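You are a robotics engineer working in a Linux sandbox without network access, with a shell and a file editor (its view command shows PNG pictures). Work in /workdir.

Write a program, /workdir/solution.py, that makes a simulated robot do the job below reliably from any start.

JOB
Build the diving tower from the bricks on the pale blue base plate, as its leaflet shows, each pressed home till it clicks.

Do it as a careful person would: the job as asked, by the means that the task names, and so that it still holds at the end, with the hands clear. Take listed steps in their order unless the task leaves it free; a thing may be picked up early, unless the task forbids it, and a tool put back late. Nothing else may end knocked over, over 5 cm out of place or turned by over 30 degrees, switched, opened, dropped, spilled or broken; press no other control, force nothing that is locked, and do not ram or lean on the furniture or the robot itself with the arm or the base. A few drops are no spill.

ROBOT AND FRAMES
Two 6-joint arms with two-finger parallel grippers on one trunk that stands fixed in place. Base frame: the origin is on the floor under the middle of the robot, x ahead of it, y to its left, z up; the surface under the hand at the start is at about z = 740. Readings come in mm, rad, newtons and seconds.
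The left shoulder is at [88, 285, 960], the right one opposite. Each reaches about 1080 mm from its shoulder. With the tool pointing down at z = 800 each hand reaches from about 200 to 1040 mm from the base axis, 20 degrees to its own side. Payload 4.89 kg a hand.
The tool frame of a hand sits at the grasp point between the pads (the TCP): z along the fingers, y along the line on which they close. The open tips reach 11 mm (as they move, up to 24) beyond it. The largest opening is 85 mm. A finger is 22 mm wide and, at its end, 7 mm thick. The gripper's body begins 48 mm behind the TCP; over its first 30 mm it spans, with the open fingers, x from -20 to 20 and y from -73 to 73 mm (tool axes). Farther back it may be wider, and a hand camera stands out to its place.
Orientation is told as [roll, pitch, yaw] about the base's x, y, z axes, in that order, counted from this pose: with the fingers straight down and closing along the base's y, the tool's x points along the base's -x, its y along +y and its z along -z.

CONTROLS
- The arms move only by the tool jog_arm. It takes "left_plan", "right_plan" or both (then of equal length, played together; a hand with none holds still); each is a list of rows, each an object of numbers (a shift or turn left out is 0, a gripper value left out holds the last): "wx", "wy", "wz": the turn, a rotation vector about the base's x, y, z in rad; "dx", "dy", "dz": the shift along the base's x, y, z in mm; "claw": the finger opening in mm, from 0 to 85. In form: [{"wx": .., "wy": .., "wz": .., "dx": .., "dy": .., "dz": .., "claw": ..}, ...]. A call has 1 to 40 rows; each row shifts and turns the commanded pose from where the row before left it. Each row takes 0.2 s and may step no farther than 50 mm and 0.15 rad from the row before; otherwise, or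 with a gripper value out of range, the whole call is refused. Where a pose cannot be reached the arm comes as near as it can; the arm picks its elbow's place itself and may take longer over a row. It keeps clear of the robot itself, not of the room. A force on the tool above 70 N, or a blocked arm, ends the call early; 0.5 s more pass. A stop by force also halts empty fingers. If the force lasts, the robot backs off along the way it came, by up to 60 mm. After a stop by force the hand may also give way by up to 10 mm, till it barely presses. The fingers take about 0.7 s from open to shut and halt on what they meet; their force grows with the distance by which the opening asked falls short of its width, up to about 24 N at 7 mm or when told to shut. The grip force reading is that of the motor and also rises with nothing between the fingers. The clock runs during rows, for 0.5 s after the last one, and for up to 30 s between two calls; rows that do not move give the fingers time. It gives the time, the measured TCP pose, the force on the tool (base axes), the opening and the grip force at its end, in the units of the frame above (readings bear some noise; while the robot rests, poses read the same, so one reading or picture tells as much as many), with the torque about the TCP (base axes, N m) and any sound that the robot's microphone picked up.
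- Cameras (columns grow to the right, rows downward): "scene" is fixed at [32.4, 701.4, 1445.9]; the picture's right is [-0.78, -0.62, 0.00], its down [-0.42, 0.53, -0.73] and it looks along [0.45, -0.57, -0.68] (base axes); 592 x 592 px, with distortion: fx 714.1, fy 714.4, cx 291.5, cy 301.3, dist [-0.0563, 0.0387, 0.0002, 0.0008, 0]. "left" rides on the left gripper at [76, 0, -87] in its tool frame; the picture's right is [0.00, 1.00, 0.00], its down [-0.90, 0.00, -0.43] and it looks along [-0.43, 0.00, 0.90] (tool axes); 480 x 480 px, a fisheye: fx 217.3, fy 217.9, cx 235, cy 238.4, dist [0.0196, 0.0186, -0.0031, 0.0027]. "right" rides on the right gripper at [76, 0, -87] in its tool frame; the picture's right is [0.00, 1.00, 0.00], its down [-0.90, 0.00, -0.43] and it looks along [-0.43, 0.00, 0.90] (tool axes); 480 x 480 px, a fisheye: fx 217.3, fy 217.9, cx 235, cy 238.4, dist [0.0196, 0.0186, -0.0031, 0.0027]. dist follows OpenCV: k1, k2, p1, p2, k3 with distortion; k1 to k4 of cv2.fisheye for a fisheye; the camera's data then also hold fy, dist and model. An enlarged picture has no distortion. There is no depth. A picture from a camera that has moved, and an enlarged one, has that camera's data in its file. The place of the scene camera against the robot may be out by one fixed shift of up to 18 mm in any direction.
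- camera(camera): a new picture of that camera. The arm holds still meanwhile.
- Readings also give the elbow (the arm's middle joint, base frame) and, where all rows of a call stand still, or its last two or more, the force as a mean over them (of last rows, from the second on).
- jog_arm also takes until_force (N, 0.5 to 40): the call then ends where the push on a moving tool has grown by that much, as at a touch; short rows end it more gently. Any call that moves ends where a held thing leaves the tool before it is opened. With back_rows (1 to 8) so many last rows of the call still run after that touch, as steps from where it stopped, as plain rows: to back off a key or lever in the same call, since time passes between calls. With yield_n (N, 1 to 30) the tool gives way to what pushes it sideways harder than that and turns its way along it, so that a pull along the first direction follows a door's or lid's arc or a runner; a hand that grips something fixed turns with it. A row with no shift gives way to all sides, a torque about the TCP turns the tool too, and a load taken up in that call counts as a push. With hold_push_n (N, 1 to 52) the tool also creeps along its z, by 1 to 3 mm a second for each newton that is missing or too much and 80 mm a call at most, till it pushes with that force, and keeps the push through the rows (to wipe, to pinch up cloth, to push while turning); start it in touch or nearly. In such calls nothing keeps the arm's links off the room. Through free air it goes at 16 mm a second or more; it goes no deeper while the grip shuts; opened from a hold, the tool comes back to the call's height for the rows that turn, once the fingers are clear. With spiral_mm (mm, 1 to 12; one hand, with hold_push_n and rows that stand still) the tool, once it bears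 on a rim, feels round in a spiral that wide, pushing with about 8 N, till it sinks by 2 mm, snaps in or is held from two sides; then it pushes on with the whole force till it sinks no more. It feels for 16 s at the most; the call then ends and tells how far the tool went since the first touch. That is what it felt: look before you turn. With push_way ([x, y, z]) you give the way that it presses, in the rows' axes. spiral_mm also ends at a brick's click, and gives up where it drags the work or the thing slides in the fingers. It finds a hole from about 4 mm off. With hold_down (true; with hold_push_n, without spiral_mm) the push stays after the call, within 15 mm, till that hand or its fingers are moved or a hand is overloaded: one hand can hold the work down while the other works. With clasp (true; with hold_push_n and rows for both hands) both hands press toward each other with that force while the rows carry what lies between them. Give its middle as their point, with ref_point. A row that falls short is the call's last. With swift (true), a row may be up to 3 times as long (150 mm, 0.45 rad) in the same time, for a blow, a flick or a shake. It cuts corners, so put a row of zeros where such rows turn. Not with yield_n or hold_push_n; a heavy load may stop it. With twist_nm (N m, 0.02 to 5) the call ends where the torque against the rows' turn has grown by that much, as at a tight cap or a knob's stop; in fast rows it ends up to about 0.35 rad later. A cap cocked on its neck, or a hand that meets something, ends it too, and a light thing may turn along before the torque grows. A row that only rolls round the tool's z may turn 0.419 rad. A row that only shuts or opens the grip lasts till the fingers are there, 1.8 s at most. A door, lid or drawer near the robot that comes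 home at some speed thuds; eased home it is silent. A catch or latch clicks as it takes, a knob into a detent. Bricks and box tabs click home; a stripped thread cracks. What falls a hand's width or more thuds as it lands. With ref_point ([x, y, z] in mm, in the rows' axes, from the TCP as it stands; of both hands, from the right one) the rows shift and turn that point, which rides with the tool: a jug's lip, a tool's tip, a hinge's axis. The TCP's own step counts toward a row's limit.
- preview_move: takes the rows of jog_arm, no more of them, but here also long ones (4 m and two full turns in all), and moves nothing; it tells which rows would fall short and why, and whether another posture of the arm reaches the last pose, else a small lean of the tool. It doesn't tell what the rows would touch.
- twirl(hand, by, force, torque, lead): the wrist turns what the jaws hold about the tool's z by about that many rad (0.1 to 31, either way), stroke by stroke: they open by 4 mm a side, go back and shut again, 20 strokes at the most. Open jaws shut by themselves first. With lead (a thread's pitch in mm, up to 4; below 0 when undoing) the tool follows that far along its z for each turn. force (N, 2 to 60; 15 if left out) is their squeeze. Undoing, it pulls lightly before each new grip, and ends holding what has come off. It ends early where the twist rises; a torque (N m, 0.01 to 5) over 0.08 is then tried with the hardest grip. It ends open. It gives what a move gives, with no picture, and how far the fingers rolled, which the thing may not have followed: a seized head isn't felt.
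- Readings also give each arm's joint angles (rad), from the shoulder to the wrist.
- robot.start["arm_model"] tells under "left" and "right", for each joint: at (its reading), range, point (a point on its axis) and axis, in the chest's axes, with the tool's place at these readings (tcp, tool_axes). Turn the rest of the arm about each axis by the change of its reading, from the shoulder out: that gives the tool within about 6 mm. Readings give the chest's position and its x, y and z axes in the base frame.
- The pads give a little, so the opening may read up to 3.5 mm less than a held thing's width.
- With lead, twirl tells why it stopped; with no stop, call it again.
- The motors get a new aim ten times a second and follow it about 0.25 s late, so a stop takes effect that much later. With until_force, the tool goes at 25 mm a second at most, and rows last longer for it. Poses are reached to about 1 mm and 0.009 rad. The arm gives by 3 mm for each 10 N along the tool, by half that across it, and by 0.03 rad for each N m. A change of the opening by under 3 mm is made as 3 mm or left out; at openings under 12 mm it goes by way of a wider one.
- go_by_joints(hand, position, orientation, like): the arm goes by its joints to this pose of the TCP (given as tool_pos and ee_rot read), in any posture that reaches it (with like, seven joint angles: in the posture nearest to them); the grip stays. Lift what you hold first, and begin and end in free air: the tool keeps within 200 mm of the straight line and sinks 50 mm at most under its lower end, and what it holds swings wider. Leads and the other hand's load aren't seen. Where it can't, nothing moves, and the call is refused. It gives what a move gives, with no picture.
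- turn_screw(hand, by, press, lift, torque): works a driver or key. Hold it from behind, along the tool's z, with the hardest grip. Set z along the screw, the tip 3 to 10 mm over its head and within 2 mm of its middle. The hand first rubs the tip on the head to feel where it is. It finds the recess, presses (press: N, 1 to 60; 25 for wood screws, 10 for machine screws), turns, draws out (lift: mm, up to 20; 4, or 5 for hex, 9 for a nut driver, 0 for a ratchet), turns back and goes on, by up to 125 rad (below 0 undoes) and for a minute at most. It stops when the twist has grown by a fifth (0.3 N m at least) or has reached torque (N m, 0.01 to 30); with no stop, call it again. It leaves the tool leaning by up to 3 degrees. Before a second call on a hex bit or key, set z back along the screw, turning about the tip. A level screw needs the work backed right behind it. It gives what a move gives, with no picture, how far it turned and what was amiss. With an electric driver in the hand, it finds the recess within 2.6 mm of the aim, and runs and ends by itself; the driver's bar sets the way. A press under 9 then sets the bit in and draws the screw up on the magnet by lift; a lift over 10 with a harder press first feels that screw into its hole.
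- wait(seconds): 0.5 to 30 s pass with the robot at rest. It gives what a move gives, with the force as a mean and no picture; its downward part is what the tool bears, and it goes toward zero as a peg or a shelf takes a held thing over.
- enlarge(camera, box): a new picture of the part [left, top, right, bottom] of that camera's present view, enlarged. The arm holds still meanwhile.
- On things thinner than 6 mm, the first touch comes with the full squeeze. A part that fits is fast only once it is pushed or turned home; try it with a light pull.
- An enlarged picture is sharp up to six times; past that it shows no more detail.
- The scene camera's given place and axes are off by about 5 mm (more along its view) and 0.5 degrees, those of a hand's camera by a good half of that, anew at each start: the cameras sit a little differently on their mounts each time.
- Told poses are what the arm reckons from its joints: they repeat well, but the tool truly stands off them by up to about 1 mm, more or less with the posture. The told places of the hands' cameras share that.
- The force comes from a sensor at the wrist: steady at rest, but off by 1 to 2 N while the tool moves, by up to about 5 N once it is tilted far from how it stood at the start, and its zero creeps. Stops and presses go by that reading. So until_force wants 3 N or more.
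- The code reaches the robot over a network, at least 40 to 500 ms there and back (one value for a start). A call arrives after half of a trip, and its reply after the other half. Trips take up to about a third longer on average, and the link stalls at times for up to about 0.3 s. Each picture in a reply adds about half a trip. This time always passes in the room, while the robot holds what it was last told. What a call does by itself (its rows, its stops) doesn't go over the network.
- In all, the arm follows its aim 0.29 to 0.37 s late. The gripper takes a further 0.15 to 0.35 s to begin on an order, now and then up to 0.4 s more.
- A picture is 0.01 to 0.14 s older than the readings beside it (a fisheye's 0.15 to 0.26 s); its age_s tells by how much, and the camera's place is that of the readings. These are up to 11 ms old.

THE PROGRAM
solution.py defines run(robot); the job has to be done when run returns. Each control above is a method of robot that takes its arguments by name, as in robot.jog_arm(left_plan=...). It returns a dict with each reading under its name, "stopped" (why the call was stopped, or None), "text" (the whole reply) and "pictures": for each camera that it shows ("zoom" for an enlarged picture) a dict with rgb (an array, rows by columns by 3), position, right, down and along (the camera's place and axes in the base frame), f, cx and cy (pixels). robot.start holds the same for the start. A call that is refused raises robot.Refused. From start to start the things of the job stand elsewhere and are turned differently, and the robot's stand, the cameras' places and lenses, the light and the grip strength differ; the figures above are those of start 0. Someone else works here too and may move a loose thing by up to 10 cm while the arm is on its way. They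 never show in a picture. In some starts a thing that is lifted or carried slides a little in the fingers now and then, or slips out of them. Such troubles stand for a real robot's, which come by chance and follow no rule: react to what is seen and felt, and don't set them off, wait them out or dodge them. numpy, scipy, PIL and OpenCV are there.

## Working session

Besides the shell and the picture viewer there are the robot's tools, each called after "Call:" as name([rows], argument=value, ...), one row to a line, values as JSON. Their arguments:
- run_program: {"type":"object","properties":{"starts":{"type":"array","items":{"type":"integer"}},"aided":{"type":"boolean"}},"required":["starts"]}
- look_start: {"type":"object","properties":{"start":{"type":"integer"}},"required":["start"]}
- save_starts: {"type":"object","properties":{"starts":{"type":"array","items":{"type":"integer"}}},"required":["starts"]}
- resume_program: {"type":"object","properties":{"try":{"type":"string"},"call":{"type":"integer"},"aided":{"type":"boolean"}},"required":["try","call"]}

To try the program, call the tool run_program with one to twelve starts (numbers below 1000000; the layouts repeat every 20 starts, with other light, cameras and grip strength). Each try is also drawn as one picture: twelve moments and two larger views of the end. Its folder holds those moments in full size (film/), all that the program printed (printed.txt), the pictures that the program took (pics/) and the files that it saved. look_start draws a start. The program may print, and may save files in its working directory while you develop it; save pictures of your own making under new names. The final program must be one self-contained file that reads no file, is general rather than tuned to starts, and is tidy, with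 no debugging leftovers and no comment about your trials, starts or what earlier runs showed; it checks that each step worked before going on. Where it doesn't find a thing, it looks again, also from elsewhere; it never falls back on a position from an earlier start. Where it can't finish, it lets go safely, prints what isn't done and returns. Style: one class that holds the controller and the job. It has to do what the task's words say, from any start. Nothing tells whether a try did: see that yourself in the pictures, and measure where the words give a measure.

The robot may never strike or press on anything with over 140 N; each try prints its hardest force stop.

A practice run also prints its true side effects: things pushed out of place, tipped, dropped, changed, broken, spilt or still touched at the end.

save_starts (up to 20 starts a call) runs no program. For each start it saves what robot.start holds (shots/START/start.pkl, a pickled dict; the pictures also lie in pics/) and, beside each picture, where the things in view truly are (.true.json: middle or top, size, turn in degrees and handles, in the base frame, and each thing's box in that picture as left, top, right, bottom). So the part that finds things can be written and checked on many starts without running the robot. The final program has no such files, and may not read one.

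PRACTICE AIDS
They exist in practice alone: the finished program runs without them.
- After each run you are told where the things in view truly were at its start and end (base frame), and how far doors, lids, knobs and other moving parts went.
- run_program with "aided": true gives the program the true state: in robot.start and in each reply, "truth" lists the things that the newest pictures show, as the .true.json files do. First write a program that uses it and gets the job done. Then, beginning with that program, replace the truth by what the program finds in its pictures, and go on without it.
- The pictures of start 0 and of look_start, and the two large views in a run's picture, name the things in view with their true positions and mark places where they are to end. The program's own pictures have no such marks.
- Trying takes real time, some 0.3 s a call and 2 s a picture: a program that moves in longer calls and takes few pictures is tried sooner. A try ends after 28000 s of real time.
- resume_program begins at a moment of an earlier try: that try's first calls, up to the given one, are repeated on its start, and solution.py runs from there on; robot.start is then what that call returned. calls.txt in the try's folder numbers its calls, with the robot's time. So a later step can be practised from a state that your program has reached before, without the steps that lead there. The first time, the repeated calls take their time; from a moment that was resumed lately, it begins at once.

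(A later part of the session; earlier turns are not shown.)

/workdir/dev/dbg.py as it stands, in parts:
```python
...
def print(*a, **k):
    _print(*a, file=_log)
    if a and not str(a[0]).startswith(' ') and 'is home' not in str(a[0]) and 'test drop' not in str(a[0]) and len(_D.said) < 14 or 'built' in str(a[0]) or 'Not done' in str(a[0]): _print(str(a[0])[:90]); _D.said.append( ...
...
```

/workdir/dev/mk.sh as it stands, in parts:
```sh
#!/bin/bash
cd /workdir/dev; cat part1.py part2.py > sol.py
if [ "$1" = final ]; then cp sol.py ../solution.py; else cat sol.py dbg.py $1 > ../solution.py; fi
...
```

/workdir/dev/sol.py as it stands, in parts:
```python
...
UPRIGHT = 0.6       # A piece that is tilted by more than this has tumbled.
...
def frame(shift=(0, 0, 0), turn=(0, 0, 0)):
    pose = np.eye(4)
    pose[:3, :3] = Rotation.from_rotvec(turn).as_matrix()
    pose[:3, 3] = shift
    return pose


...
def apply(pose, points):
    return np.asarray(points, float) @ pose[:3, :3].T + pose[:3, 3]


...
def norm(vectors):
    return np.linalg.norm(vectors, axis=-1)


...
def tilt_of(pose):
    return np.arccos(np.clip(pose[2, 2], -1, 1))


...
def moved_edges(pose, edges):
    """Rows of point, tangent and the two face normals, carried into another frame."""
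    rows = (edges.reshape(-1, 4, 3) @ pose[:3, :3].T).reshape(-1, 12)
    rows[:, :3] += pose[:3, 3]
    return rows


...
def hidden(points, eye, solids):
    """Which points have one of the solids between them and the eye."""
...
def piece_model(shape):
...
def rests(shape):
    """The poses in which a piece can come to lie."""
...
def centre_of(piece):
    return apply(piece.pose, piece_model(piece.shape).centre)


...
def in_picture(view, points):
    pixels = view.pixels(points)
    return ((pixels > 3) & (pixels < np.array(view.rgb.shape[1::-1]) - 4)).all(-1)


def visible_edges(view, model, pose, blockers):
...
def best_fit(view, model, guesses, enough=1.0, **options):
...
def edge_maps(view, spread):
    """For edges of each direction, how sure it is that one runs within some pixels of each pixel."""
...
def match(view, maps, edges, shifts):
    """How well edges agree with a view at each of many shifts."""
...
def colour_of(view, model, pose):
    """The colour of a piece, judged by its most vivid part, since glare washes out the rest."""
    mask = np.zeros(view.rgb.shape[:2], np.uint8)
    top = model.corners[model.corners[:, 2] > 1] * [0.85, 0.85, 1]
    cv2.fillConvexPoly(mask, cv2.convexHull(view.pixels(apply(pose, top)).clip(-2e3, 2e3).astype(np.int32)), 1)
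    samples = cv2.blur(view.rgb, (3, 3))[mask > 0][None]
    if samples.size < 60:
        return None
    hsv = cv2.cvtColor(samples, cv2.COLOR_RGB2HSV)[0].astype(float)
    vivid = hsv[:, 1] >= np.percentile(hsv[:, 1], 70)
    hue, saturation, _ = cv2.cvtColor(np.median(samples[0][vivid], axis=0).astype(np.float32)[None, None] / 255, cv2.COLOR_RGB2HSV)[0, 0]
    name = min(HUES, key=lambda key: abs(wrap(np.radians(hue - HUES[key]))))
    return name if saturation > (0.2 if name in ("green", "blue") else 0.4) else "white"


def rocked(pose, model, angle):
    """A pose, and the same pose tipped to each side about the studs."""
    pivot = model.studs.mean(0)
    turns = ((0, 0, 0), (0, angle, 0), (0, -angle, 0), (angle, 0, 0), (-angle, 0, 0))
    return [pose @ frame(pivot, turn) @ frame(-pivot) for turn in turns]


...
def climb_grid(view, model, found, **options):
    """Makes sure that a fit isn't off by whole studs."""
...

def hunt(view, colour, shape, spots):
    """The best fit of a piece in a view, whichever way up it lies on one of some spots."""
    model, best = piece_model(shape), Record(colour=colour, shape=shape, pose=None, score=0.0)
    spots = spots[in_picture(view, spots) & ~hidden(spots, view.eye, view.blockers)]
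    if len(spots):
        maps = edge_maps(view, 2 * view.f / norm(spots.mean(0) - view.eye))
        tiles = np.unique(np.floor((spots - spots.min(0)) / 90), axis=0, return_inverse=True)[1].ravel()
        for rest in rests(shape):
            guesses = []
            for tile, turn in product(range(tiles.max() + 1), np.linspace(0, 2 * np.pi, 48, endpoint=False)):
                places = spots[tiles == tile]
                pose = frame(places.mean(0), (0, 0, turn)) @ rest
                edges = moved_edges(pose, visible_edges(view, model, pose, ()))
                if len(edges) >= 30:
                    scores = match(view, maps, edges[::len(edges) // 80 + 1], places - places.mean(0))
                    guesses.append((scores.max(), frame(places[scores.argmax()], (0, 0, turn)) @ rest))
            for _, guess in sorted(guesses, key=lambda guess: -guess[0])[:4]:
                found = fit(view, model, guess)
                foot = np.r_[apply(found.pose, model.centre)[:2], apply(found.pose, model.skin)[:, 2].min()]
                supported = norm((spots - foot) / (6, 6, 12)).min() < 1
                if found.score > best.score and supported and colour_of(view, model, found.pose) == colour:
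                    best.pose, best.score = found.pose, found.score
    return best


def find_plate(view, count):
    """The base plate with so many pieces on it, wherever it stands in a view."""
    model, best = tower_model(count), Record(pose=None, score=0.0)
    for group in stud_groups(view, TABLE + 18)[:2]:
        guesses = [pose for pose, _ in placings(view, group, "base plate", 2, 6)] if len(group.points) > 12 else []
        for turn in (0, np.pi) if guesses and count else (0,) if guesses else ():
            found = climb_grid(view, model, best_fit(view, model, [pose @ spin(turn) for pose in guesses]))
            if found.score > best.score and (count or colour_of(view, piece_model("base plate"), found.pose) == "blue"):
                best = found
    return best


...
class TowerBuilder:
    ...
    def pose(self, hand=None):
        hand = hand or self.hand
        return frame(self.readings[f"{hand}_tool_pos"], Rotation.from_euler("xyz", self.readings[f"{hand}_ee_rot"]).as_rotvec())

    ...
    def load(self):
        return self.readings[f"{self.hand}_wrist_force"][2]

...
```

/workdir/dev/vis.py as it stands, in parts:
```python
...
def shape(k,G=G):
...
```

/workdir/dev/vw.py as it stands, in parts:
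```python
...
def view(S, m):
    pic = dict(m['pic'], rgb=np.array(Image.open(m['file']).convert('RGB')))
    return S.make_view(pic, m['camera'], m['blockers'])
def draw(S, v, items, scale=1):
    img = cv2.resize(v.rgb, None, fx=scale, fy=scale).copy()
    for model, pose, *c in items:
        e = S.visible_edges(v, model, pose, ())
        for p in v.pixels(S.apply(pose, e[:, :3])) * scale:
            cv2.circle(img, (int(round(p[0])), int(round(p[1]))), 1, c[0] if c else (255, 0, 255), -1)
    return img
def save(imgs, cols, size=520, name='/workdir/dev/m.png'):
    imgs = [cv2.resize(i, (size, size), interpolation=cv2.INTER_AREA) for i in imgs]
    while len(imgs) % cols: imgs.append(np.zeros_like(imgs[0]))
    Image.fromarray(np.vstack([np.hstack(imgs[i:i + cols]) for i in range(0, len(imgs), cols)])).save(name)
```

```bash
cd /workdir/runs/015_start53; n=$(grep -n "DROP 8" log.txt | head -1 | cut -d: -f1); sed -n "$n,\$p" log.txt | grep -v "reaches\|   jog" | cut -c1-150 | head -44; grep TRUTH log.txt | tail -1 | cut -c1-900
```

```text
DROP 8 green 2x2 brick tilt 0.8
Trying anew: the green 2x2 brick test drop.
  TRUTH [('white four bri', [427.0, 25.0, 764.0], 158.0, 0), ('red four brick', [427.0, 24.0, 783.0], 158.0, 0), ('white four bri', [427.0, 24.0, 802.
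 hunt #201 (7.5s) green 2x2 brick spots 10074 0.00 
 hunt #202 (7.1s) green 2x2 brick spots 10053 0.77 [278.9  66.6 753.3] up [-0.2 -0.2 -1. ] z [ 0.3 -0.  -1. ]
 hunt #203 (0.6s) green 2x2 brick spots 144 0.89 [279.   67.5 756.9] up [-0.2  0.2 -1. ] z [ 0.2 -0.  -1. ]
 note #203 (0.0s): green 2x2 brick [276.6  67.6 766.2] h49.1 t165.9 0.89
 search_near #203 (17.0s): done
 survey #203 (0.0s): missing {} loose 2
 hunt #204 (0.5s) green 2x2 brick spots 144 0.87 [277.7  68.  758.5] up [ 0.2 -0.2 -1. ] z [ 0.3 -0.  -1. ]
 note #204 (0.0s): green 2x2 brick [275.3  68.  767.8] h-129.7 t165.5 0.87
 examine #204 (0.6s): done
 plan #204 (0.4s): green 2x2 brick left grip [  0.  -15.1  -0.7] h-90.0 t124.2 open 45.5 cost 186.5
 hunt #205 (0.6s) green 2x2 brick spots 144 0.85 [277.3  68.1 758. ] up [ 0.2  0.1 -1. ] z [ 0.2  0.  -1. ]
 note #205 (0.0s): green 2x2 brick [275.   68.  767.3] h144.9 t165.9 0.85
 examine #205 (0.6s): done
 plan #205 (0.4s): green 2x2 brick left grip [15.2  0.  -0.5] h0.0 t123.7 open 45.5 cost 182.8
 plan #205 (0.0s): green 2x2 brick left grip [15.2  0.  -0.5] h0.0 t123.7 open 45.5 cost 182.8
 put_aside #205 (1.2s): done
  TRUTH [('white four bri', [427.0, 25.0, 764.0], 158.0, 0), ('red four brick', [427.0, 24.0, 783.0], 158.0, 0), ('white four bri', [427.0, 24.0, 802.
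 hunt #212 (7.7s) green 2x2 brick spots 10406 0.72 [504.8  58.7 758.2] up [ 0. -0. -1.] z [-0.  0. -1.]
 hunt #213 (0.6s) green 2x2 brick spots 144 0.84 [504.3  59.  760.4] up [ 0. -0. -1.] z [-0.  0. -1.]
 note #213 (0.0s): green 2x2 brick [504.5  58.9 770. ] h78.1 t178.3 0.84
 search_near #213 (9.1s): done
 survey #213 (0.0s): missing {} loose 2
 hunt #214 (0.6s) green 2x2 brick spots 144 0.87 [504.3  58.5 759.9] up [-0.  0. -1.] z [ 0.  0. -1.]
 note #214 (0.0s): green 2x2 brick [504.3  58.5 769.5] h109.2 t179.7 0.87
 examine #214 (0.7s): done
 plan #214 (0.4s): green 2x2 brick left grip [ 0.  12.9 -3.4] h90.0 t135.3 open 45.5 cost 194.4
 plan #214 (0.0s): green 2x2 brick left grip [ 0.  12.9 -3.4] h90.0 t135.3 open 45.5 cost 194.4
 put_aside #214 (1.2s): done
  TRUTH [('white four bri', [427.0, 25.0, 764.0], 158.0, 0), ('red four brick', [427.0, 24.0, 783.0], 158.0, 0), ('white four bri', [427.0, 24.0, 802.
 hunt #221 (7.3s) green 2x2 brick spots 10410 0.60 [503.2  89.4 758.2] up [-0.  1. -0.] z [ 0. -1. -0.]
 hunt #222 (0.5s) green 2x2 brick spots 144 0.76 [502.4  89.7 762.4] up [ 0.  1. -0.] z [ 0. -1. -0.]
 note #222 (0.0s): green 2x2 brick [502.4  99.3 762.5] h0.4 t90.7 0.76
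 search_near #222 (8.5s): done
 survey #222 (0.0s): missing {} loose 2
 hunt #223 (0.5s) green 2x2 brick spots 144 0.52 [503.2  88.5 763.4] up [ 0.   1.  -0.1] z [-0.   1.  -0.1]
Trying anew: the green 2x2 brick isn't where it was last seen.
  TRUTH [('white four bri', [427.0, 25.0, 764.0], 158.0, 0), ('red four brick', [427.0, 24.0, 783.0], 158.0, 0), ('white four bri', [427.0, 24.0, 802.
 hunt #230 (6.6s) green 2x2 brick spots 10433 0.00 
 hunt #231 (7.1s) green 2x2 brick spots 10857 0.56 [503.4  89.5 758.5] up [-0.  1. -0.] z [ 0. -1. -0.]
 hunt #232 (0.5s) green 2x2 brick spots 144 0.78 [502.7  89.6 762.2] up [-0.  1. -0.] z [ 0. -1. -0.]
 note #232 (0.0s): green 2x2 brick [502.7  99.2 762.3] h0.4 t90.7 0.78
  TRUTH [('white four bri', [427.0, 25.0, 764.0], 158.0, 0), ('red four brick', [427.0, 24.0, 783.0], 158.0, 0), ('white four bri', [427.0, 24.0, 802.0], -22.0, 0), ('yellow six bui', [418.0, -41.0, 777.0], 158.0, 0), ('red two sloped', [412.0, 30.0, 828.0], 157.0, 0), ('red four brick', [403.0, -35.0, 764.0], -22.0, 0), ('yellow six bui', [442.0, 18.0, 815.0], 158.0, 0), ('green two bric', [503.0, 87.0, 762.0], -178.0, 90)] lost at [502.4  89.9 762.8]
```

```bash
cd /workdir/dev; cat > t12.py <<'EOF'
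import sys; sys.path.insert(0,'/workdir/dev')
import sol as S, vw, numpy as np, re
np.set_printoptions(precision=2, suppress=True, linewidth=200)
imgs=[]
V=vw.load('015_start53')
for n in (222,223):
    v=vw.view(S,V[n]); st=np.arange(-15,15,2.5); spots=np.array([(502+a,89+b,743) for a in st for b in st])
    r=S.hunt(v,'green','2x2 brick',spots); print(n,r.score,S.centre_of(r),r.pose[:3,2])
    imgs+= [vw.draw(S,v,[(S.piece_model('2x2 brick'),r.pose)])]
V=vw.load('015_start39')
import itertools
L=open('/workdir/runs/015_start39/log.txt').read().split('\n')
print('\n'.join(l[:140] for l in L[98:112]+L[228:262] if 'jog' not in l))
print('\n'.join(l[:200] for l in L[322:332]))
for n in V:
    m=V[n]
    if n>270:
        v=vw.view(S,m); px=v.pixels(np.array([220,-66,755.]))
        if (px>20).all() and (px<v.rgb.shape[0]-20).all() and len(imgs)<6 and (np.array([220,-66,755.])-v.eye)@v.camera[:3,2]>0: print(n,px,v.eye); imgs.append(v.rgb)
vw.save(imgs,3,560)
EOF
python3 t12.py
```

```text
222 0.7628200223212296 [502.43  89.73 762.35] [ 0.   -1.   -0.01]
223 0.3786225050254071 [505.    92.69 752.12] [ 0.04  0.12 -0.99]
  TRUTH [('white four bri', [213.0, -128.0, 755.0], -48.0, 6), ('red four brick', [220.0, -66.0, 755.0], -134.0, 172), ('white four bri', [3
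 note #60 (0.0s): white 2x4 brick [ 210.7 -127.3  745.5] h131.6 t5.1 0.80
 hunt #68 (11.1s) red 2x4 brick spots 9680 0.77 [217.  -65.5 757.4] up [-0.1 -0.1 -1. ] z [ 0.1 -0.  -1. ]
 hunt #69 (0.8s) red 2x4 brick spots 144 0.84 [217.  -65.4 758.1] up [ 0.1  0.1 -1. ] z [ 0.1 -0.  -1. ]
 note #69 (0.0s): red 2x4 brick [215.7 -65.3 767.6] h120.6 t171.9 0.84
 search_near #69 (15.3s): done
 survey #69 (0.0s): missing {} loose 9
 hunt #70 (0.9s) red 2x4 brick spots 144 0.84 [218.5 -65.8 757.5] up [-0.1 -0.1 -1. ] z [ 0.1 -0.  -1. ]
 note #70 (0.0s): red 2x4 brick [217.2 -65.8 767.1] h-49.4 t172.4 0.84
 examine #70 (0.9s): done
 plan #70 (0.6s): red 2x4 brick right grip [ 0.   0.  31.3] h180.0 t0.0 open 45.5 cost 2.6
 hunt #99 (0.9s) red 2x4 brick spots 144 0.49 [215.5 -61.2 757. ] up [-0.  0. -1.] z [-0.  0. -1.]
Trying anew: the red 2x4 brick isn't where it was last seen.
  TRUTH [('white four bri', [369.0, -80.0, 802.0], -89.0, 0), ('red four brick', [219.0, -64.0, 755.0], -135.0, 163), ('white four bri', [36
 note #110 (0.0s): red slope [208.8 -72.2 748.6] h135.3 t24.8 0.46
 hunt #111 (11.0s) red 2x4 brick spots 9907 0.38 [227.2 -51.8 759. ] up [-0.  0. -1.] z [-0. -0. -1.]
 hunt #112 (0.9s) red 2x4 brick spots 120 0.45 [226.6 -51.9 760.3] up [ 0.  0. -1.] z [-0. -0. -1.]
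 hunt #113 (11.1s) red 2x4 brick spots 9704 0.33 [227.5 -51.6 759.1] up [ 0. -0. -1.] z [ 0. -0. -1.]
 hunt #114 (11.1s) red 2x4 brick spots 9921 0.36 [226.5 -54.2 757.1] up [-0.  -0.1 -1. ] z [ 0.1 -0.1 -1. ]
 hunt #115 (1.0s) red 2x4 brick spots 115 0.40 [227.2 -54.2 755.5] up [ 0.  -0.1 -1. ] z [ 0.1 -0.1 -1. ]
 hunt #116 (11.4s) red 2x4 brick spots 9635 0.43 [227.  -51.9 759.3] up [ 0.  0. -1.] z [ 0.  0. -1.]
 hunt #117 (0.9s) red 2x4 brick spots 119 0.45 [226.7 -51.8 760.4] up [-0.  0. -1.] z [-0.  0. -1.]
 hunt #118 (11.1s) red 2x4 brick spots 10145 0.37 [227.1 -54.2 755.4] up [ 0.  -0.1 -1. ] z [ 0.1 -0.1 -1. ]
 hunt #119 (0.9s) red 2x4 brick spots 116 0.44 [226.7 -51.9 760. ] up [-0. -0. -1.] z [-0.  0. -1.]
 note #128 (0.0s): green slope [ 435.6 -187.5  745.2] h159.8 t1.2 0.77
 hunt #131 (11.0s) red 2x4 brick spots 9907 0.44 [225.4 -49.8 764.1] up [ 0. -0. -1.] z [-0. -0. -1.]
 hunt #132 (0.9s) red 2x4 brick spots 119 0.48 [225.3 -49.3 766.1] up [-0.  0. -1.] z [ 0.  0. -1.]
 hunt #133 (11.1s) red 2x4 brick spots 9704 0.62 [225.7 -49.6 763.8] up [ 0.  0. -1.] z [ 0. -0. -1.]
 hunt #134 (0.9s) red 2x4 brick spots 120 0.42 [224.  -50.6 766.5] up [ 0. -0. -1.] z [ 0.  0. -1.]
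 hunt #135 (11.1s) red 2x4 brick spots 9921 0.40 [225.4 -50.5 761.6] up [ 0. -0. -1.] z [ 0. -0. -1.]
 hunt #136 (0.9s) red 2x4 brick spots 117 0.48 [225.4 -49.2 766.4] up [-0.  0. -1.] z [ 0.  0. -1.]
 hunt #137 (10.9s) red 2x4 brick spots 9635 0.44 [225.6 -49.5 764.7] up [ 0. -0. -1.] z [ 0.  0. -1.]
 hunt #138 (0.9s) red 2x4 brick spots 120 0.48 [225.4 -49.2 766.4] up [-0.  0. -1.] z [ 0.  0. -1.]
 hunt #139 (10.4s) red 2x4 brick spots 10145 0.41 [225.7 -49.8 763.5] up [ 0. -0. -1.] z [-0. -0. -1.]
 hunt #140 (0.8s) red 2x4 brick spots 120 0.48 [225.3 -49.4 766.2] up [ 0. -0. -1.] z [-0.  0. -1.]
 search_near #140 (128.8s): done
 calibrate #140 (0.0s): left [-77.7   0.7  88.1] 0.88
 note #145 (0.0s): green slope [ 435.5 -190.1  745.6] h159.6 t0.9 0.81
 calibrate #148 (0.0s): left [-77.7   0.7  88.1] 0.88
   jog 906 l n4  [ 290.  -218.6  807.2] h45.6 t0.4 F[-1.3 -0.9 -1.5] w31.5  
 measure #255 (0.2s): yellow 2x6 plate 0.67 [ 278.6 -230.1  782.6] h45.7 t0.6 moved 0.65
 track_held #255 (0.2s): [-16.2  -0.1 -24.6] h0.1 t0.9
   jog 908 l n2  [ 289.9 -218.9  814.7] h45.6 t0.4 F[-1.  -1.  -1.8] w31.5  
   jog 910 l n11  [ 312.9 -174.2  839.1] h44.6 t30.4 F[-1.6 -1.5 -1.7] w31.5  
   jog 911 l n8  [ 312.9 -174.3  839.2] h44.6 t30.4 F[-1.7 -1.1 -1.6] w31.5  
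   jog 912 l n8  [ 312.9 -174.3  839.1] h44.6 t30.4 F[-1.4 -1.2 -1.6] w31.5  
Trying anew: the left arm fell short of a pose.
   jog 918 l n24  [367.6 -79.8 862. ] h-88.9 t0.7 F[-1.5 -1.4 -1.2] w31.5  
 measure #256 (0.2s): yellow 2x6 plate 0.66 [367.3 -63.4 837.7] h-88.9 t0.7 moved 0.25
271 [166.02 126.  ] [ 342.73   98.41 1087.58]
273 [304.59 309.69] [ 342.73   98.41 1087.58]
283 [ 45.  124.6] [ 342.19  368.18 1088.01]
284 [131.44 363.47] [ 342.19  368.18 1088.01]
```

View /workdir/dev/m.png

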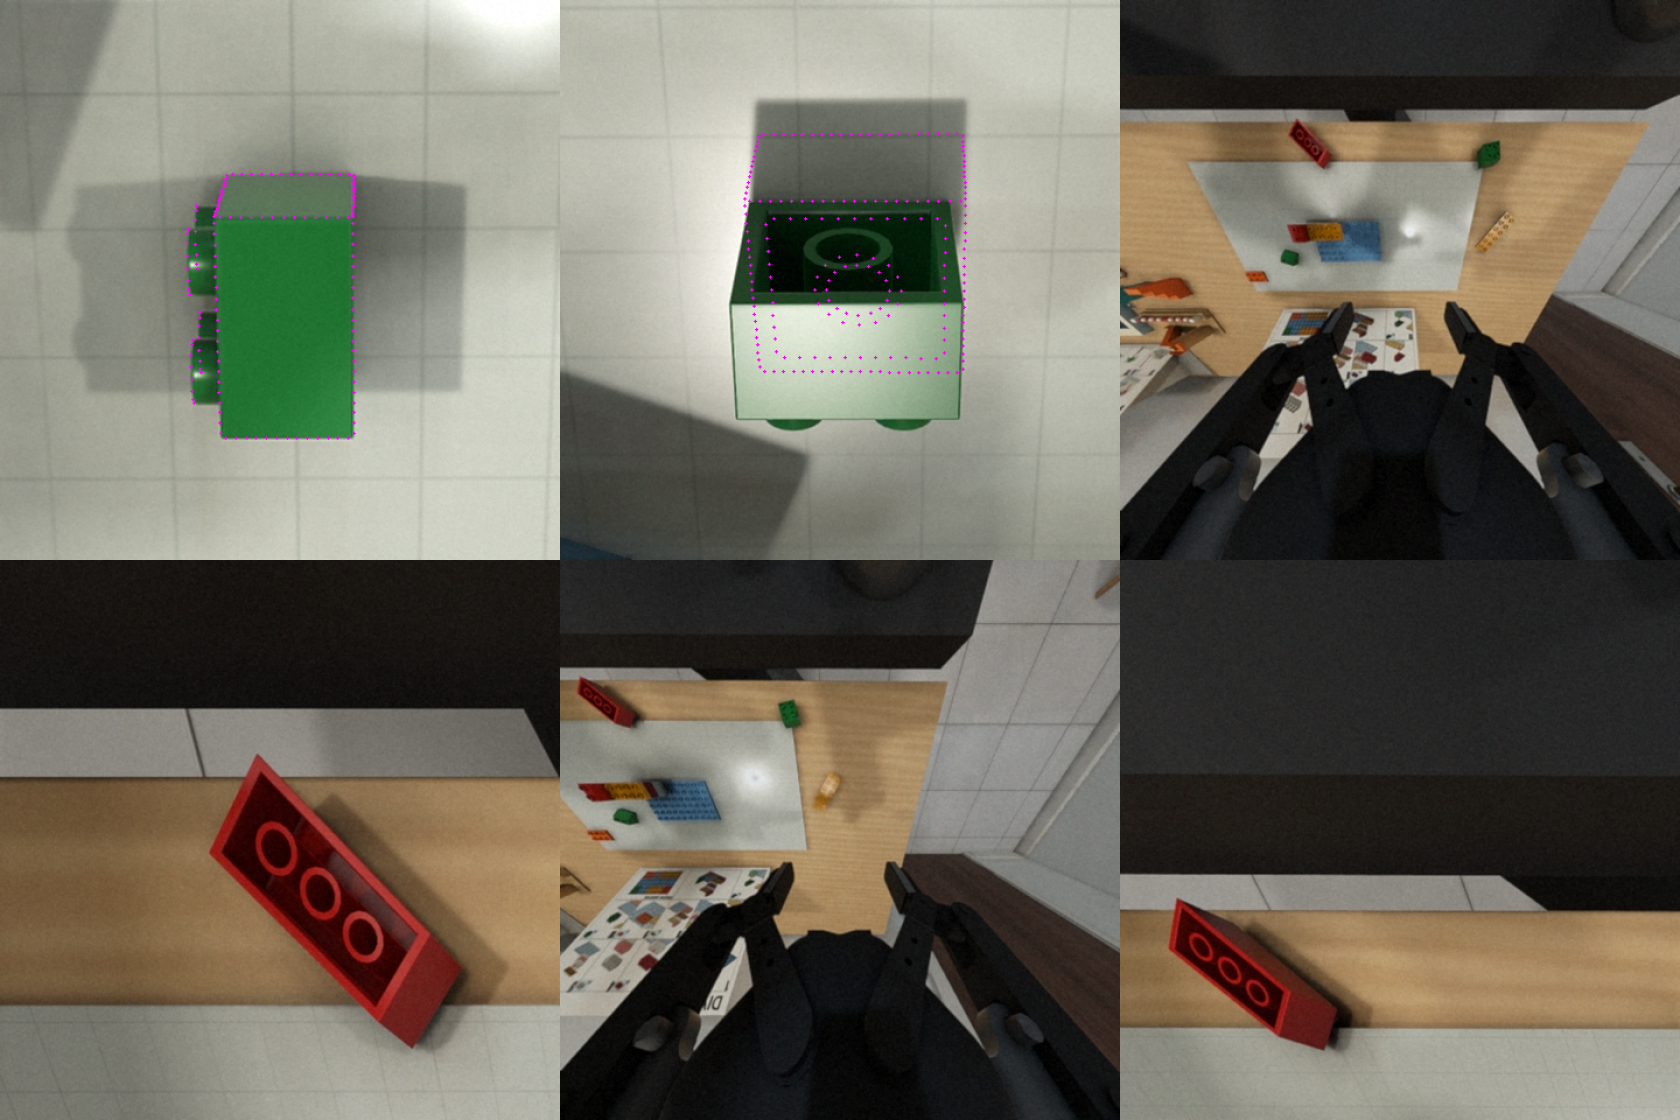

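```bash
cd /workdir/dev; cat truth.py; cat > t13.py <<'EOF'
import sys,glob,re,pickle; sys.path.insert(0,'/workdir/dev')
import numpy as np, vw
good=[];bad=[]
def ident(n):
    c=n.split()[0]
    s='slope' if 'sloped' in n else '2x4 brick' if 'four' in n else '2x6 plate' if 'six' in n else '2x3 plate' if 'three' in n else '2x2 brick'
    return c,s
for d in sorted(glob.glob('/workdir/runs/01[2345]_*')):
    run=d.split('/')[-1]
    try: V=vw.load(run); L=open(d+'/log.txt').read()
    except Exception as e: continue
    for m in re.finditer(r' note #(\d+) \S+ (\w+) (slope|\S+ \w+) \[(.*?)\] h\S+ t(\S+) (\S+)',L):
        n=int(m[1]); p=np.array(m[4].split(),float); sc=float(m[6])
        if sc==0: continue
        T=[t for t in (V[n]['truth'] or []) if 'two-by' in t['name']]
        if not T: continue
        t=min(T,key=lambda t:np.linalg.norm(np.array(t['centre'][:2])-p[:2])); dist=np.linalg.norm(np.array(t['centre'][:2])-p[:2])
        rng=np.linalg.norm(V[n]['camera'][:3,3]-p)
        ok=ident(t['name'])==(m[2],m[3]) and dist<(14 if float(m[5])>30 else 9) and abs(float(m[5])-t['tilt'])<20
        (good if ok else bad).append((sc,round(rng),run,n,m[2],m[3],ident(t['name']),round(dist),float(m[5]),t['tilt']))
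s=np.array([g[0] for g in good]); print(len(s),np.percentile(s,[0,1,2,5,10,25,50]))
for g in sorted(good)[:10]: print(g)
print()
for b in sorted(bad): print(b)
EOF
python3 t13.py
```

```text
import json,numpy as np
def things(s):
    T={}
    for c in ['scene','left','right']:
        for t in json.load(open(f'/workdir/shots/{s%20}/pics/000_{c}.true.json'))['things']:
            T[(t['name'],tuple(t['centre']))]=t
    return list(T.values())
224 [0.45   0.48   0.513  0.6315 0.71   0.77   0.81  ]
(0.45, 608, '014_start34', 26, 'yellow', '2x6 plate', ('yellow', '2x6 plate'), 5, 8.2, 0)
(0.47, 419, '014_start36', 85, 'yellow', '2x6 plate', ('yellow', '2x6 plate'), 4, 4.7, 0)
(0.48, 423, '015_start35', 7, 'yellow', '2x6 plate', ('yellow', '2x6 plate'), 1, 2.1, 0)
(0.48, 434, '014_start34', 6, 'yellow', '2x6 plate', ('yellow', '2x6 plate'), 1, 4.6, 0)
(0.49, 401, '014_start36', 10, 'yellow', '2x6 plate', ('yellow', '2x6 plate'), 2, 7.9, 5)
(0.54, 544, '015_start37', 5, 'white', '2x4 brick', ('white', '2x4 brick'), 4, 6.8, 7)
(0.55, 371, '015_start53', 6, 'yellow', '2x6 plate', ('yellow', '2x6 plate'), 1, 7.2, 6)
(0.56, 322, '015_start52', 187, 'red', '2x4 brick', ('red', '2x4 brick'), 13, 89.7, 90)
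(0.59, 332, '015_start39', 55, 'red', '2x4 brick', ('red', '2x4 brick'), 3, 2.9, 0)
(0.61, 560, '015_start37', 8, 'red', '2x4 brick', ('red', '2x4 brick'), 5, 0.6, 0)

(0.46, 327, '015_start39', 110, 'red', 'slope', ('red', '2x4 brick'), 13, 24.8, 163)
(0.5, 566, '015_start39', 23, 'red', 'slope', ('red', '2x4 brick'), 12, 2.1, 0)
(0.53, 549, '015_start35', 34, 'red', '2x4 brick', ('red', '2x4 brick'), 12, 2.6, 0)
(0.56, 360, '014_start36', 53, 'white', '2x4 brick', ('white', '2x4 brick'), 98, 93.4, 90)
(0.56, 368, '015_start39', 335, 'green', '2x2 brick', ('green', 'slope'), 1, 0.2, 0)
(0.57, 300, '015_start52', 179, 'red', '2x4 brick', ('red', '2x4 brick'), 23, 94.3, 90)
(0.62, 572, '015_start39', 294, 'green', 'slope', ('green', '2x2 brick'), 9, 13.7, 14)
(0.66, 509, '014_start36', 26, 'green', 'slope', ('green', 'slope'), 10, 1.1, 0)
(0.66, 570, '015_start39', 156, 'green', '2x2 brick', ('green', '2x2 brick'), 9, 13.6, 14)
(0.94, 354, '014_start32', 67, 'white', '2x4 brick', ('white', '2x4 brick'), 1, 174.5, 6)
```

```bash
cd /workdir/dev
python3 - <<'EOF'
def rep(a,b):
    global p
    assert p.count(a)==1,(a,p.count(a))
    p=p.replace(a,b)
p=open('part1.py').read()
rep('''    top = model.corners[model.corners[:, 2] > 1] * [0.85, 0.85, 1]
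    cv2.fillConvexPoly(mask, cv2.convexHull(view.pixels(apply(pose, top)).clip(-2e3, 2e3).astype(np.int32)), 1)
''','''    corners = model.corners[(model.corners[:, 2] > 1) | (tilt_of(pose) > UPRIGHT)] * [0.85, 0.85, 1]
    cv2.fillConvexPoly(mask, cv2.convexHull(view.pixels(apply(pose, corners)).clip(-2e3, 2e3).astype(np.int32)), 1)
''')
rep('''    """A pose, and the same pose tipped to each side about the studs."""
    pivot = model.studs.mean(0)
    turns = ((0, 0, 0), (0, angle, 0), (0, -angle, 0), (angle, 0, 0), (-angle, 0, 0))
    return [pose @ frame(pivot, turn) @ frame(-pivot) for turn in turns]
''','''    """A pose, and the same pose tipped to each side about the studs, or about whatever else is on top."""
    up = pose[2, :3]
    pivot = model.studs.mean(0) if tilt_of(pose) < UPRIGHT else model.centre + up * ((model.skin - model.centre) @ up).max()
    axes = np.delete(np.eye(3), abs(up).argmax(), axis=0)
    return [pose] + [pose @ frame(pivot, way * axis) @ frame(-pivot) for axis in axes[::-1] for way in (angle, -angle)]
''')
old=p[p.index('def hunt('):p.index('def find_plate(')]
new='''def likely_poses(view, shape, spots):
    """For each way in which a shape can lie, the few poses on some spots that agree best with a view."""
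    model, poses = piece_model(shape), []
    maps = edge_maps(view, 2 * view.f / norm(spots.mean(0) - view.eye))
    tiles = np.unique(np.floor((spots - spots.min(0)) / 90), axis=0, return_inverse=True)[1].ravel()
    for rest in rests(shape):
        guesses = []
        for tile, turn in product(range(tiles.max() + 1), np.linspace(0, 2 * np.pi, 48, endpoint=False)):
            places = spots[tiles == tile]
            pose = frame(places.mean(0), (0, 0, turn)) @ rest
            edges = moved_edges(pose, visible_edges(view, model, pose, ()))
            if len(edges) >= 30:
                scores = match(view, maps, edges[::len(edges) // 80 + 1], places - places.mean(0))
                guesses.append((scores.max(), frame(places[scores.argmax()], (0, 0, turn)) @ rest))
        poses += [pose for _, pose in sorted(guesses, key=lambda guess: -guess[0])[:4]]
    return poses


def hunt(view, colour, shape, spots):
    """The best fit of a piece in a view, whichever way up it lies on one of some spots."""
    model, best = piece_model(shape), Record(colour=colour, shape=shape, pose=None, score=0.0)
    spots = spots[in_picture(view, spots) & ~hidden(spots, view.eye, view.blockers)]
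    for guess in likely_poses(view, shape, spots) if len(spots) else ():
        found = best_fit(view, model, rocked(guess, model, 0.25), enough=0.75)
        if found.score > max(best.score - 0.1, 0.3):
            found = climb_grid(view, model, best_fit(view, model, rocked(found.pose, model, 0.2), enough=0.75))
        foot = np.r_[apply(found.pose, model.centre)[:2], apply(found.pose, model.skin)[:, 2].min()]
        supported = norm((spots - foot) / (6, 6, 12)).min() < 1
        if found.score > best.score and supported and colour_of(view, model, found.pose) == colour:
            best.pose, best.score = found.pose, found.score
    return best


'''
p=p.replace(old,new)
open('part1.py','w').write(p)
EOF
cat part1.py part2.py > sol.py
cat > t14.py <<'EOF'
import sys,time; sys.path.insert(0,'/workdir/dev')
import sol as S, vw, numpy as np, re
np.set_printoptions(precision=2, suppress=True, linewidth=200)
def go(run,ns,col,shapes,c,R):
    V=vw.load(run)
    for n in ns:
        v=vw.view(S,V[n]); st=np.arange(-R,R,2.5); spots=np.array([(c[0]+a,c[1]+b,743) for a in st for b in st])
        for shape in shapes:
            t=time.time(); r=S.hunt(v,col,shape,spots); print(run,n,shape,f'{time.time()-t:.1f}s',round(r.score,2),None if r.pose is None else (S.centre_of(r),r.pose[:3,2]))
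go('015_start53',[223],'green',['2x2 brick','slope'],(502,89),25)
go('015_start39',[99,110,112,132,273,284],'red',['2x4 brick','slope'],(222,-60),25)
go('015_start39',[111,113],'red',['2x4 brick'],(222,-60),120)
go('015_start39',[335],'green',['2x2 brick','slope'],(433,-186),25)
go('015_start39',[294],'green',['2x2 brick','slope'],(233,275),25)
EOF
python3 t14.py; grep -n "Trying\|hunt\|note" ../runs/015_start52/log.txt | sed -n '/DROP/,$p' | head -0; grep -v "   jog\|reaches" ../runs/015_start52/log.txt | sed -n '/DROP 5/,/is home/p' | cut -c1-130 | head -30
```

```text
015_start53 223 2x2 brick 1.9s 0.9 (array([503.27,  88.63, 760.97]), array([ 0.01, -1.  , -0.  ]))
015_start53 223 slope 3.1s 0.86 (array([503.26,  88.8 , 761.33]), array([ 0.01, -1.  , -0.  ]))
015_start39 99 2x4 brick 2.9s 0.85 (array([218.15, -64.1 , 758.17]), array([ 0.22, -0.19, -0.96]))
015_start39 99 slope 3.0s 0.71 (array([206.69, -75.39, 758.12]), array([ 0.22, -0.18, -0.96]))
015_start39 110 2x4 brick 2.6s 0.87 (array([217.99, -65.16, 758.61]), array([ 0.22, -0.21, -0.95]))
015_start39 110 slope 2.7s 0.74 (array([207.2 , -75.9 , 757.02]), array([ 0.24, -0.14, -0.96]))
015_start39 112 2x4 brick 2.7s 0.86 (array([217.91, -65.07, 759.12]), array([ 0.22, -0.21, -0.95]))
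015_start39 112 slope 2.7s 0.77 (array([206.37, -75.03, 755.53]), array([ 0.13, -0.04, -0.99]))
015_start39 132 2x4 brick 2.2s 0.89 (array([217.4 , -63.91, 757.26]), array([ 0.21, -0.17, -0.96]))
015_start39 132 slope 2.5s 0.75 (array([228.11, -51.9 , 757.49]), array([ 0.15, -0.1 , -0.98]))
015_start39 273 2x4 brick 2.0s 0.85 (array([218.72, -68.96, 757.46]), array([ 0.1 ,  0.04, -0.99]))
015_start39 273 slope 2.2s 0.73 (array([229.75, -57.53, 758.98]), array([ 0.11,  0.04, -0.99]))
015_start39 284 2x4 brick 1.8s 0.7 (array([218.37, -74.1 , 756.07]), array([ 0.11,  0.03, -0.99]))
015_start39 284 slope 2.3s 0.53 (array([229.51, -61.19, 758.52]), array([ 0.1 ,  0.04, -0.99]))
015_start39 111 2x4 brick 11.4s 0.77 (array([217.94, -64.71, 756.3 ]), array([ 0.19, -0.15, -0.97]))
015_start39 113 2x4 brick 7.2s 0.74 (array([218.58, -64.44, 753.93]), array([ 0.21, -0.11, -0.97]))
015_start39 335 2x2 brick 2.3s 0.56 (array([ 433.73, -186.27,  756.03]), array([0., 0., 1.]))
015_start39 335 slope 2.5s 0.9 (array([ 433.75, -186.09,  755.54]), array([0.01, 0.  , 1.  ]))
015_start39 294 2x2 brick 1.2s 0.66 (array([230.32, 279.15, 751.68]), array([-0.24, -0.  ,  0.97]))
015_start39 294 slope 2.0s 0.62 (array([230.22, 279.48, 751.53]), array([-0.24, -0.01,  0.97]))
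DROP 5 red 2x4 brick tilt 0.4
Trying anew: the red 2x4 brick test drop.
  TRUTH [('red four brick', [304.0, 291.0, 758.0], 78.0, 180), ('yellow six bui', [359.0, 426.0, 745.0], 33.0, 0)] lost at [370.  
 hunt #170 (10.9s) red 2x4 brick spots 9708 0.80 [303.5 290.9 759.6] up [-0. -0. -1.] z [-0. -0. -1.]
 hunt #171 (0.6s) red 2x4 brick spots 144 0.92 [303.8 291.  760.4] up [ 0. -0. -1.] z [-0.  0. -1.]
 note #171 (0.0s): red 2x4 brick [303.9 290.9 770. ] h0.1 t179.5 0.92
 search_near #171 (15.8s): done
 survey #171 (0.0s): missing {} loose 5
 hunt #172 (0.8s) red 2x4 brick spots 144 0.89 [305.8 290.7 760.5] up [-0. -0. -1.] z [ 0. -0. -1.]
 note #172 (0.0s): red 2x4 brick [305.7 290.7 770.1] h-83.8 t179.5 0.89
 examine #172 (0.9s): done
 plan #172 (0.5s): red 2x4 brick right grip [  0.  -12.7   0.5] h-90.0 t134.7 open 77.5 cost 195.9
 plan #172 (0.0s): red 2x4 brick right grip [  0.  -12.7   0.5] h-90.0 t134.7 open 77.5 cost 195.9
 put_aside #172 (1.1s): done
  TRUTH [('white four bri', [470.0, 144.0, 803.0], 0.0, 0), ('red four brick', [417.0, 64.0, 762.0], -150.0, 90), ('white four bri
 hunt #178 (11.2s) red 2x4 brick spots 10252 0.49 [417.  60. 761.] up [ 0.  1. -0.] z [-0.5  0.9 -0. ]
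 hunt #179 (0.8s) red 2x4 brick spots 144 0.57 [401.1  52.9 772.5] up [ 1.   0.1 -0.1] z [-0.5  0.9 -0.1]
 note #179 (0.0s): red 2x4 brick [405.7  44.5 773.2] h-64.2 t94.3 0.57
 search_near #179 (12.4s): done
 survey #179 (0.0s): missing {} loose 5
 hunt #180 (0.8s) red 2x4 brick spots 144 0.45 [414.6  59.8 761.7] up [0.1 1.  0. ] z [-0.5  0.8  0. ]
Trying anew: the red 2x4 brick isn't where it was last seen.
  TRUTH [('white four bri', [470.0, 144.0, 803.0], 0.0, 0), ('red four brick', [417.0, 64.0, 762.0], -150.0, 90), ('white four bri
 hunt #186 (10.8s) red 2x4 brick spots 10186 0.54 [417.5  59.9 761. ] up [-0.  1. -0.] z [-0.5  0.9 -0. ]
 hunt #187 (0.9s) red 2x4 brick spots 144 0.56 [417.5  59.9 759.6] up [-0.  1.  0.] z [-0.5  0.9  0. ]
 note #187 (0.0s): red 2x4 brick [422.3  51.6 759.5] h-150.2 t89.7 0.56
 search_near #187 (12.1s): done
 survey #187 (0.0s): missing {} loose 5
 hunt #188 (1.0s) red 2x4 brick spots 144 0.88 [419.6  62.2 762.3] up [-0.  1.  0.] z [-0.5  0.9  0. ]
 note #188 (0.0s): red 2x4 brick [424.4  53.8 762.3] h-150.3 t89.9 0.88
```

```bash
cd /workdir/dev; cat > t15.py <<'EOF'
import sys,time; sys.path.insert(0,'/workdir/dev')
import sol as S, vw, numpy as np, re
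np.set_printoptions(precision=2, suppress=True, linewidth=200)
imgs=[]
def go(run,ns,col,shapes,c,R):
    V=vw.load(run)
    for n in ns:
        v=vw.view(S,V[n]); st=np.arange(-R,R,2.5); spots=np.array([(c[0]+a,c[1]+b,743) for a in st for b in st])
        for shape in shapes:
            t=time.time(); r=S.hunt(v,col,shape,spots); print(run,n,shape,f'{time.time()-t:.1f}s',round(r.score,2),None if r.pose is None else (S.centre_of(r),r.pose[:3,2]))
            imgs.append(vw.draw(S,v,[(S.piece_model(shape),r.pose)] if r.pose is not None else []))
go('015_start52',[179,180,187],'red',['2x4 brick'],(417,60),25)
L=open('/workdir/runs/015_start52/log.txt').read().split('\n')
i=[k for k,l in enumerate(L) if l.startswith('DROP 8')][0]
for k in range(i,len(L)):
    if L[k].startswith("Trying anew: the green 2x2 brick isn't"):
        m=re.match(r' hunt #(\d+).*?\[(.*?)\]',L[k-1]); print(L[k-1][:120])
        if m: go('015_start52',[int(m[1])],'green',['2x2 brick'],np.array(m[2].split(),float),25)
vw.save(imgs,3,480)
EOF
python3 t15.py
```

```text
015_start52 179 2x4 brick 2.7s 0.7 (array([417.62,  59.37, 761.  ]), array([-0.5 ,  0.87, -0.06]))
015_start52 180 2x4 brick 2.4s 0.89 (array([419.38,  62.39, 761.99]), array([-0.5 ,  0.87, -0.  ]))
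015_start52 187 2x4 brick 2.4s 0.7 (array([419.14,  59.97, 758.75]), array([-0.5 ,  0.86, -0.04]))
 hunt #255 (0.6s) green 2x2 brick spots 154 0.50 [326.3 152.1 762.5] up [ 0.  -0.1 -1. ] z [ 0.1  0.1 -1. ]
015_start52 255 2x2 brick 1.8s 0.86 (array([325.67, 152.23, 763.31]), array([ 0.22, -0.  , -0.98]))
 hunt #266 (0.6s) green 2x2 brick spots 152 0.52 [329.8 153.3 755.8] up [ 0.2  0.  -1. ] z [ 0.1 -0.1 -1. ]
015_start52 266 2x2 brick 1.7s 0.87 (array([325.39, 152.63, 763.92]), array([ 0.22, -0.  , -0.97]))
 hunt #278 (0.6s) green 2x2 brick spots 152 0.53 [328.9 151.9 757.5] up [-0.1 -0.  -1. ] z [ 0.1  0.1 -1. ]
015_start52 278 2x2 brick 1.9s 0.86 (array([325.5 , 152.53, 763.54]), array([ 0.22, -0.  , -0.98]))
```

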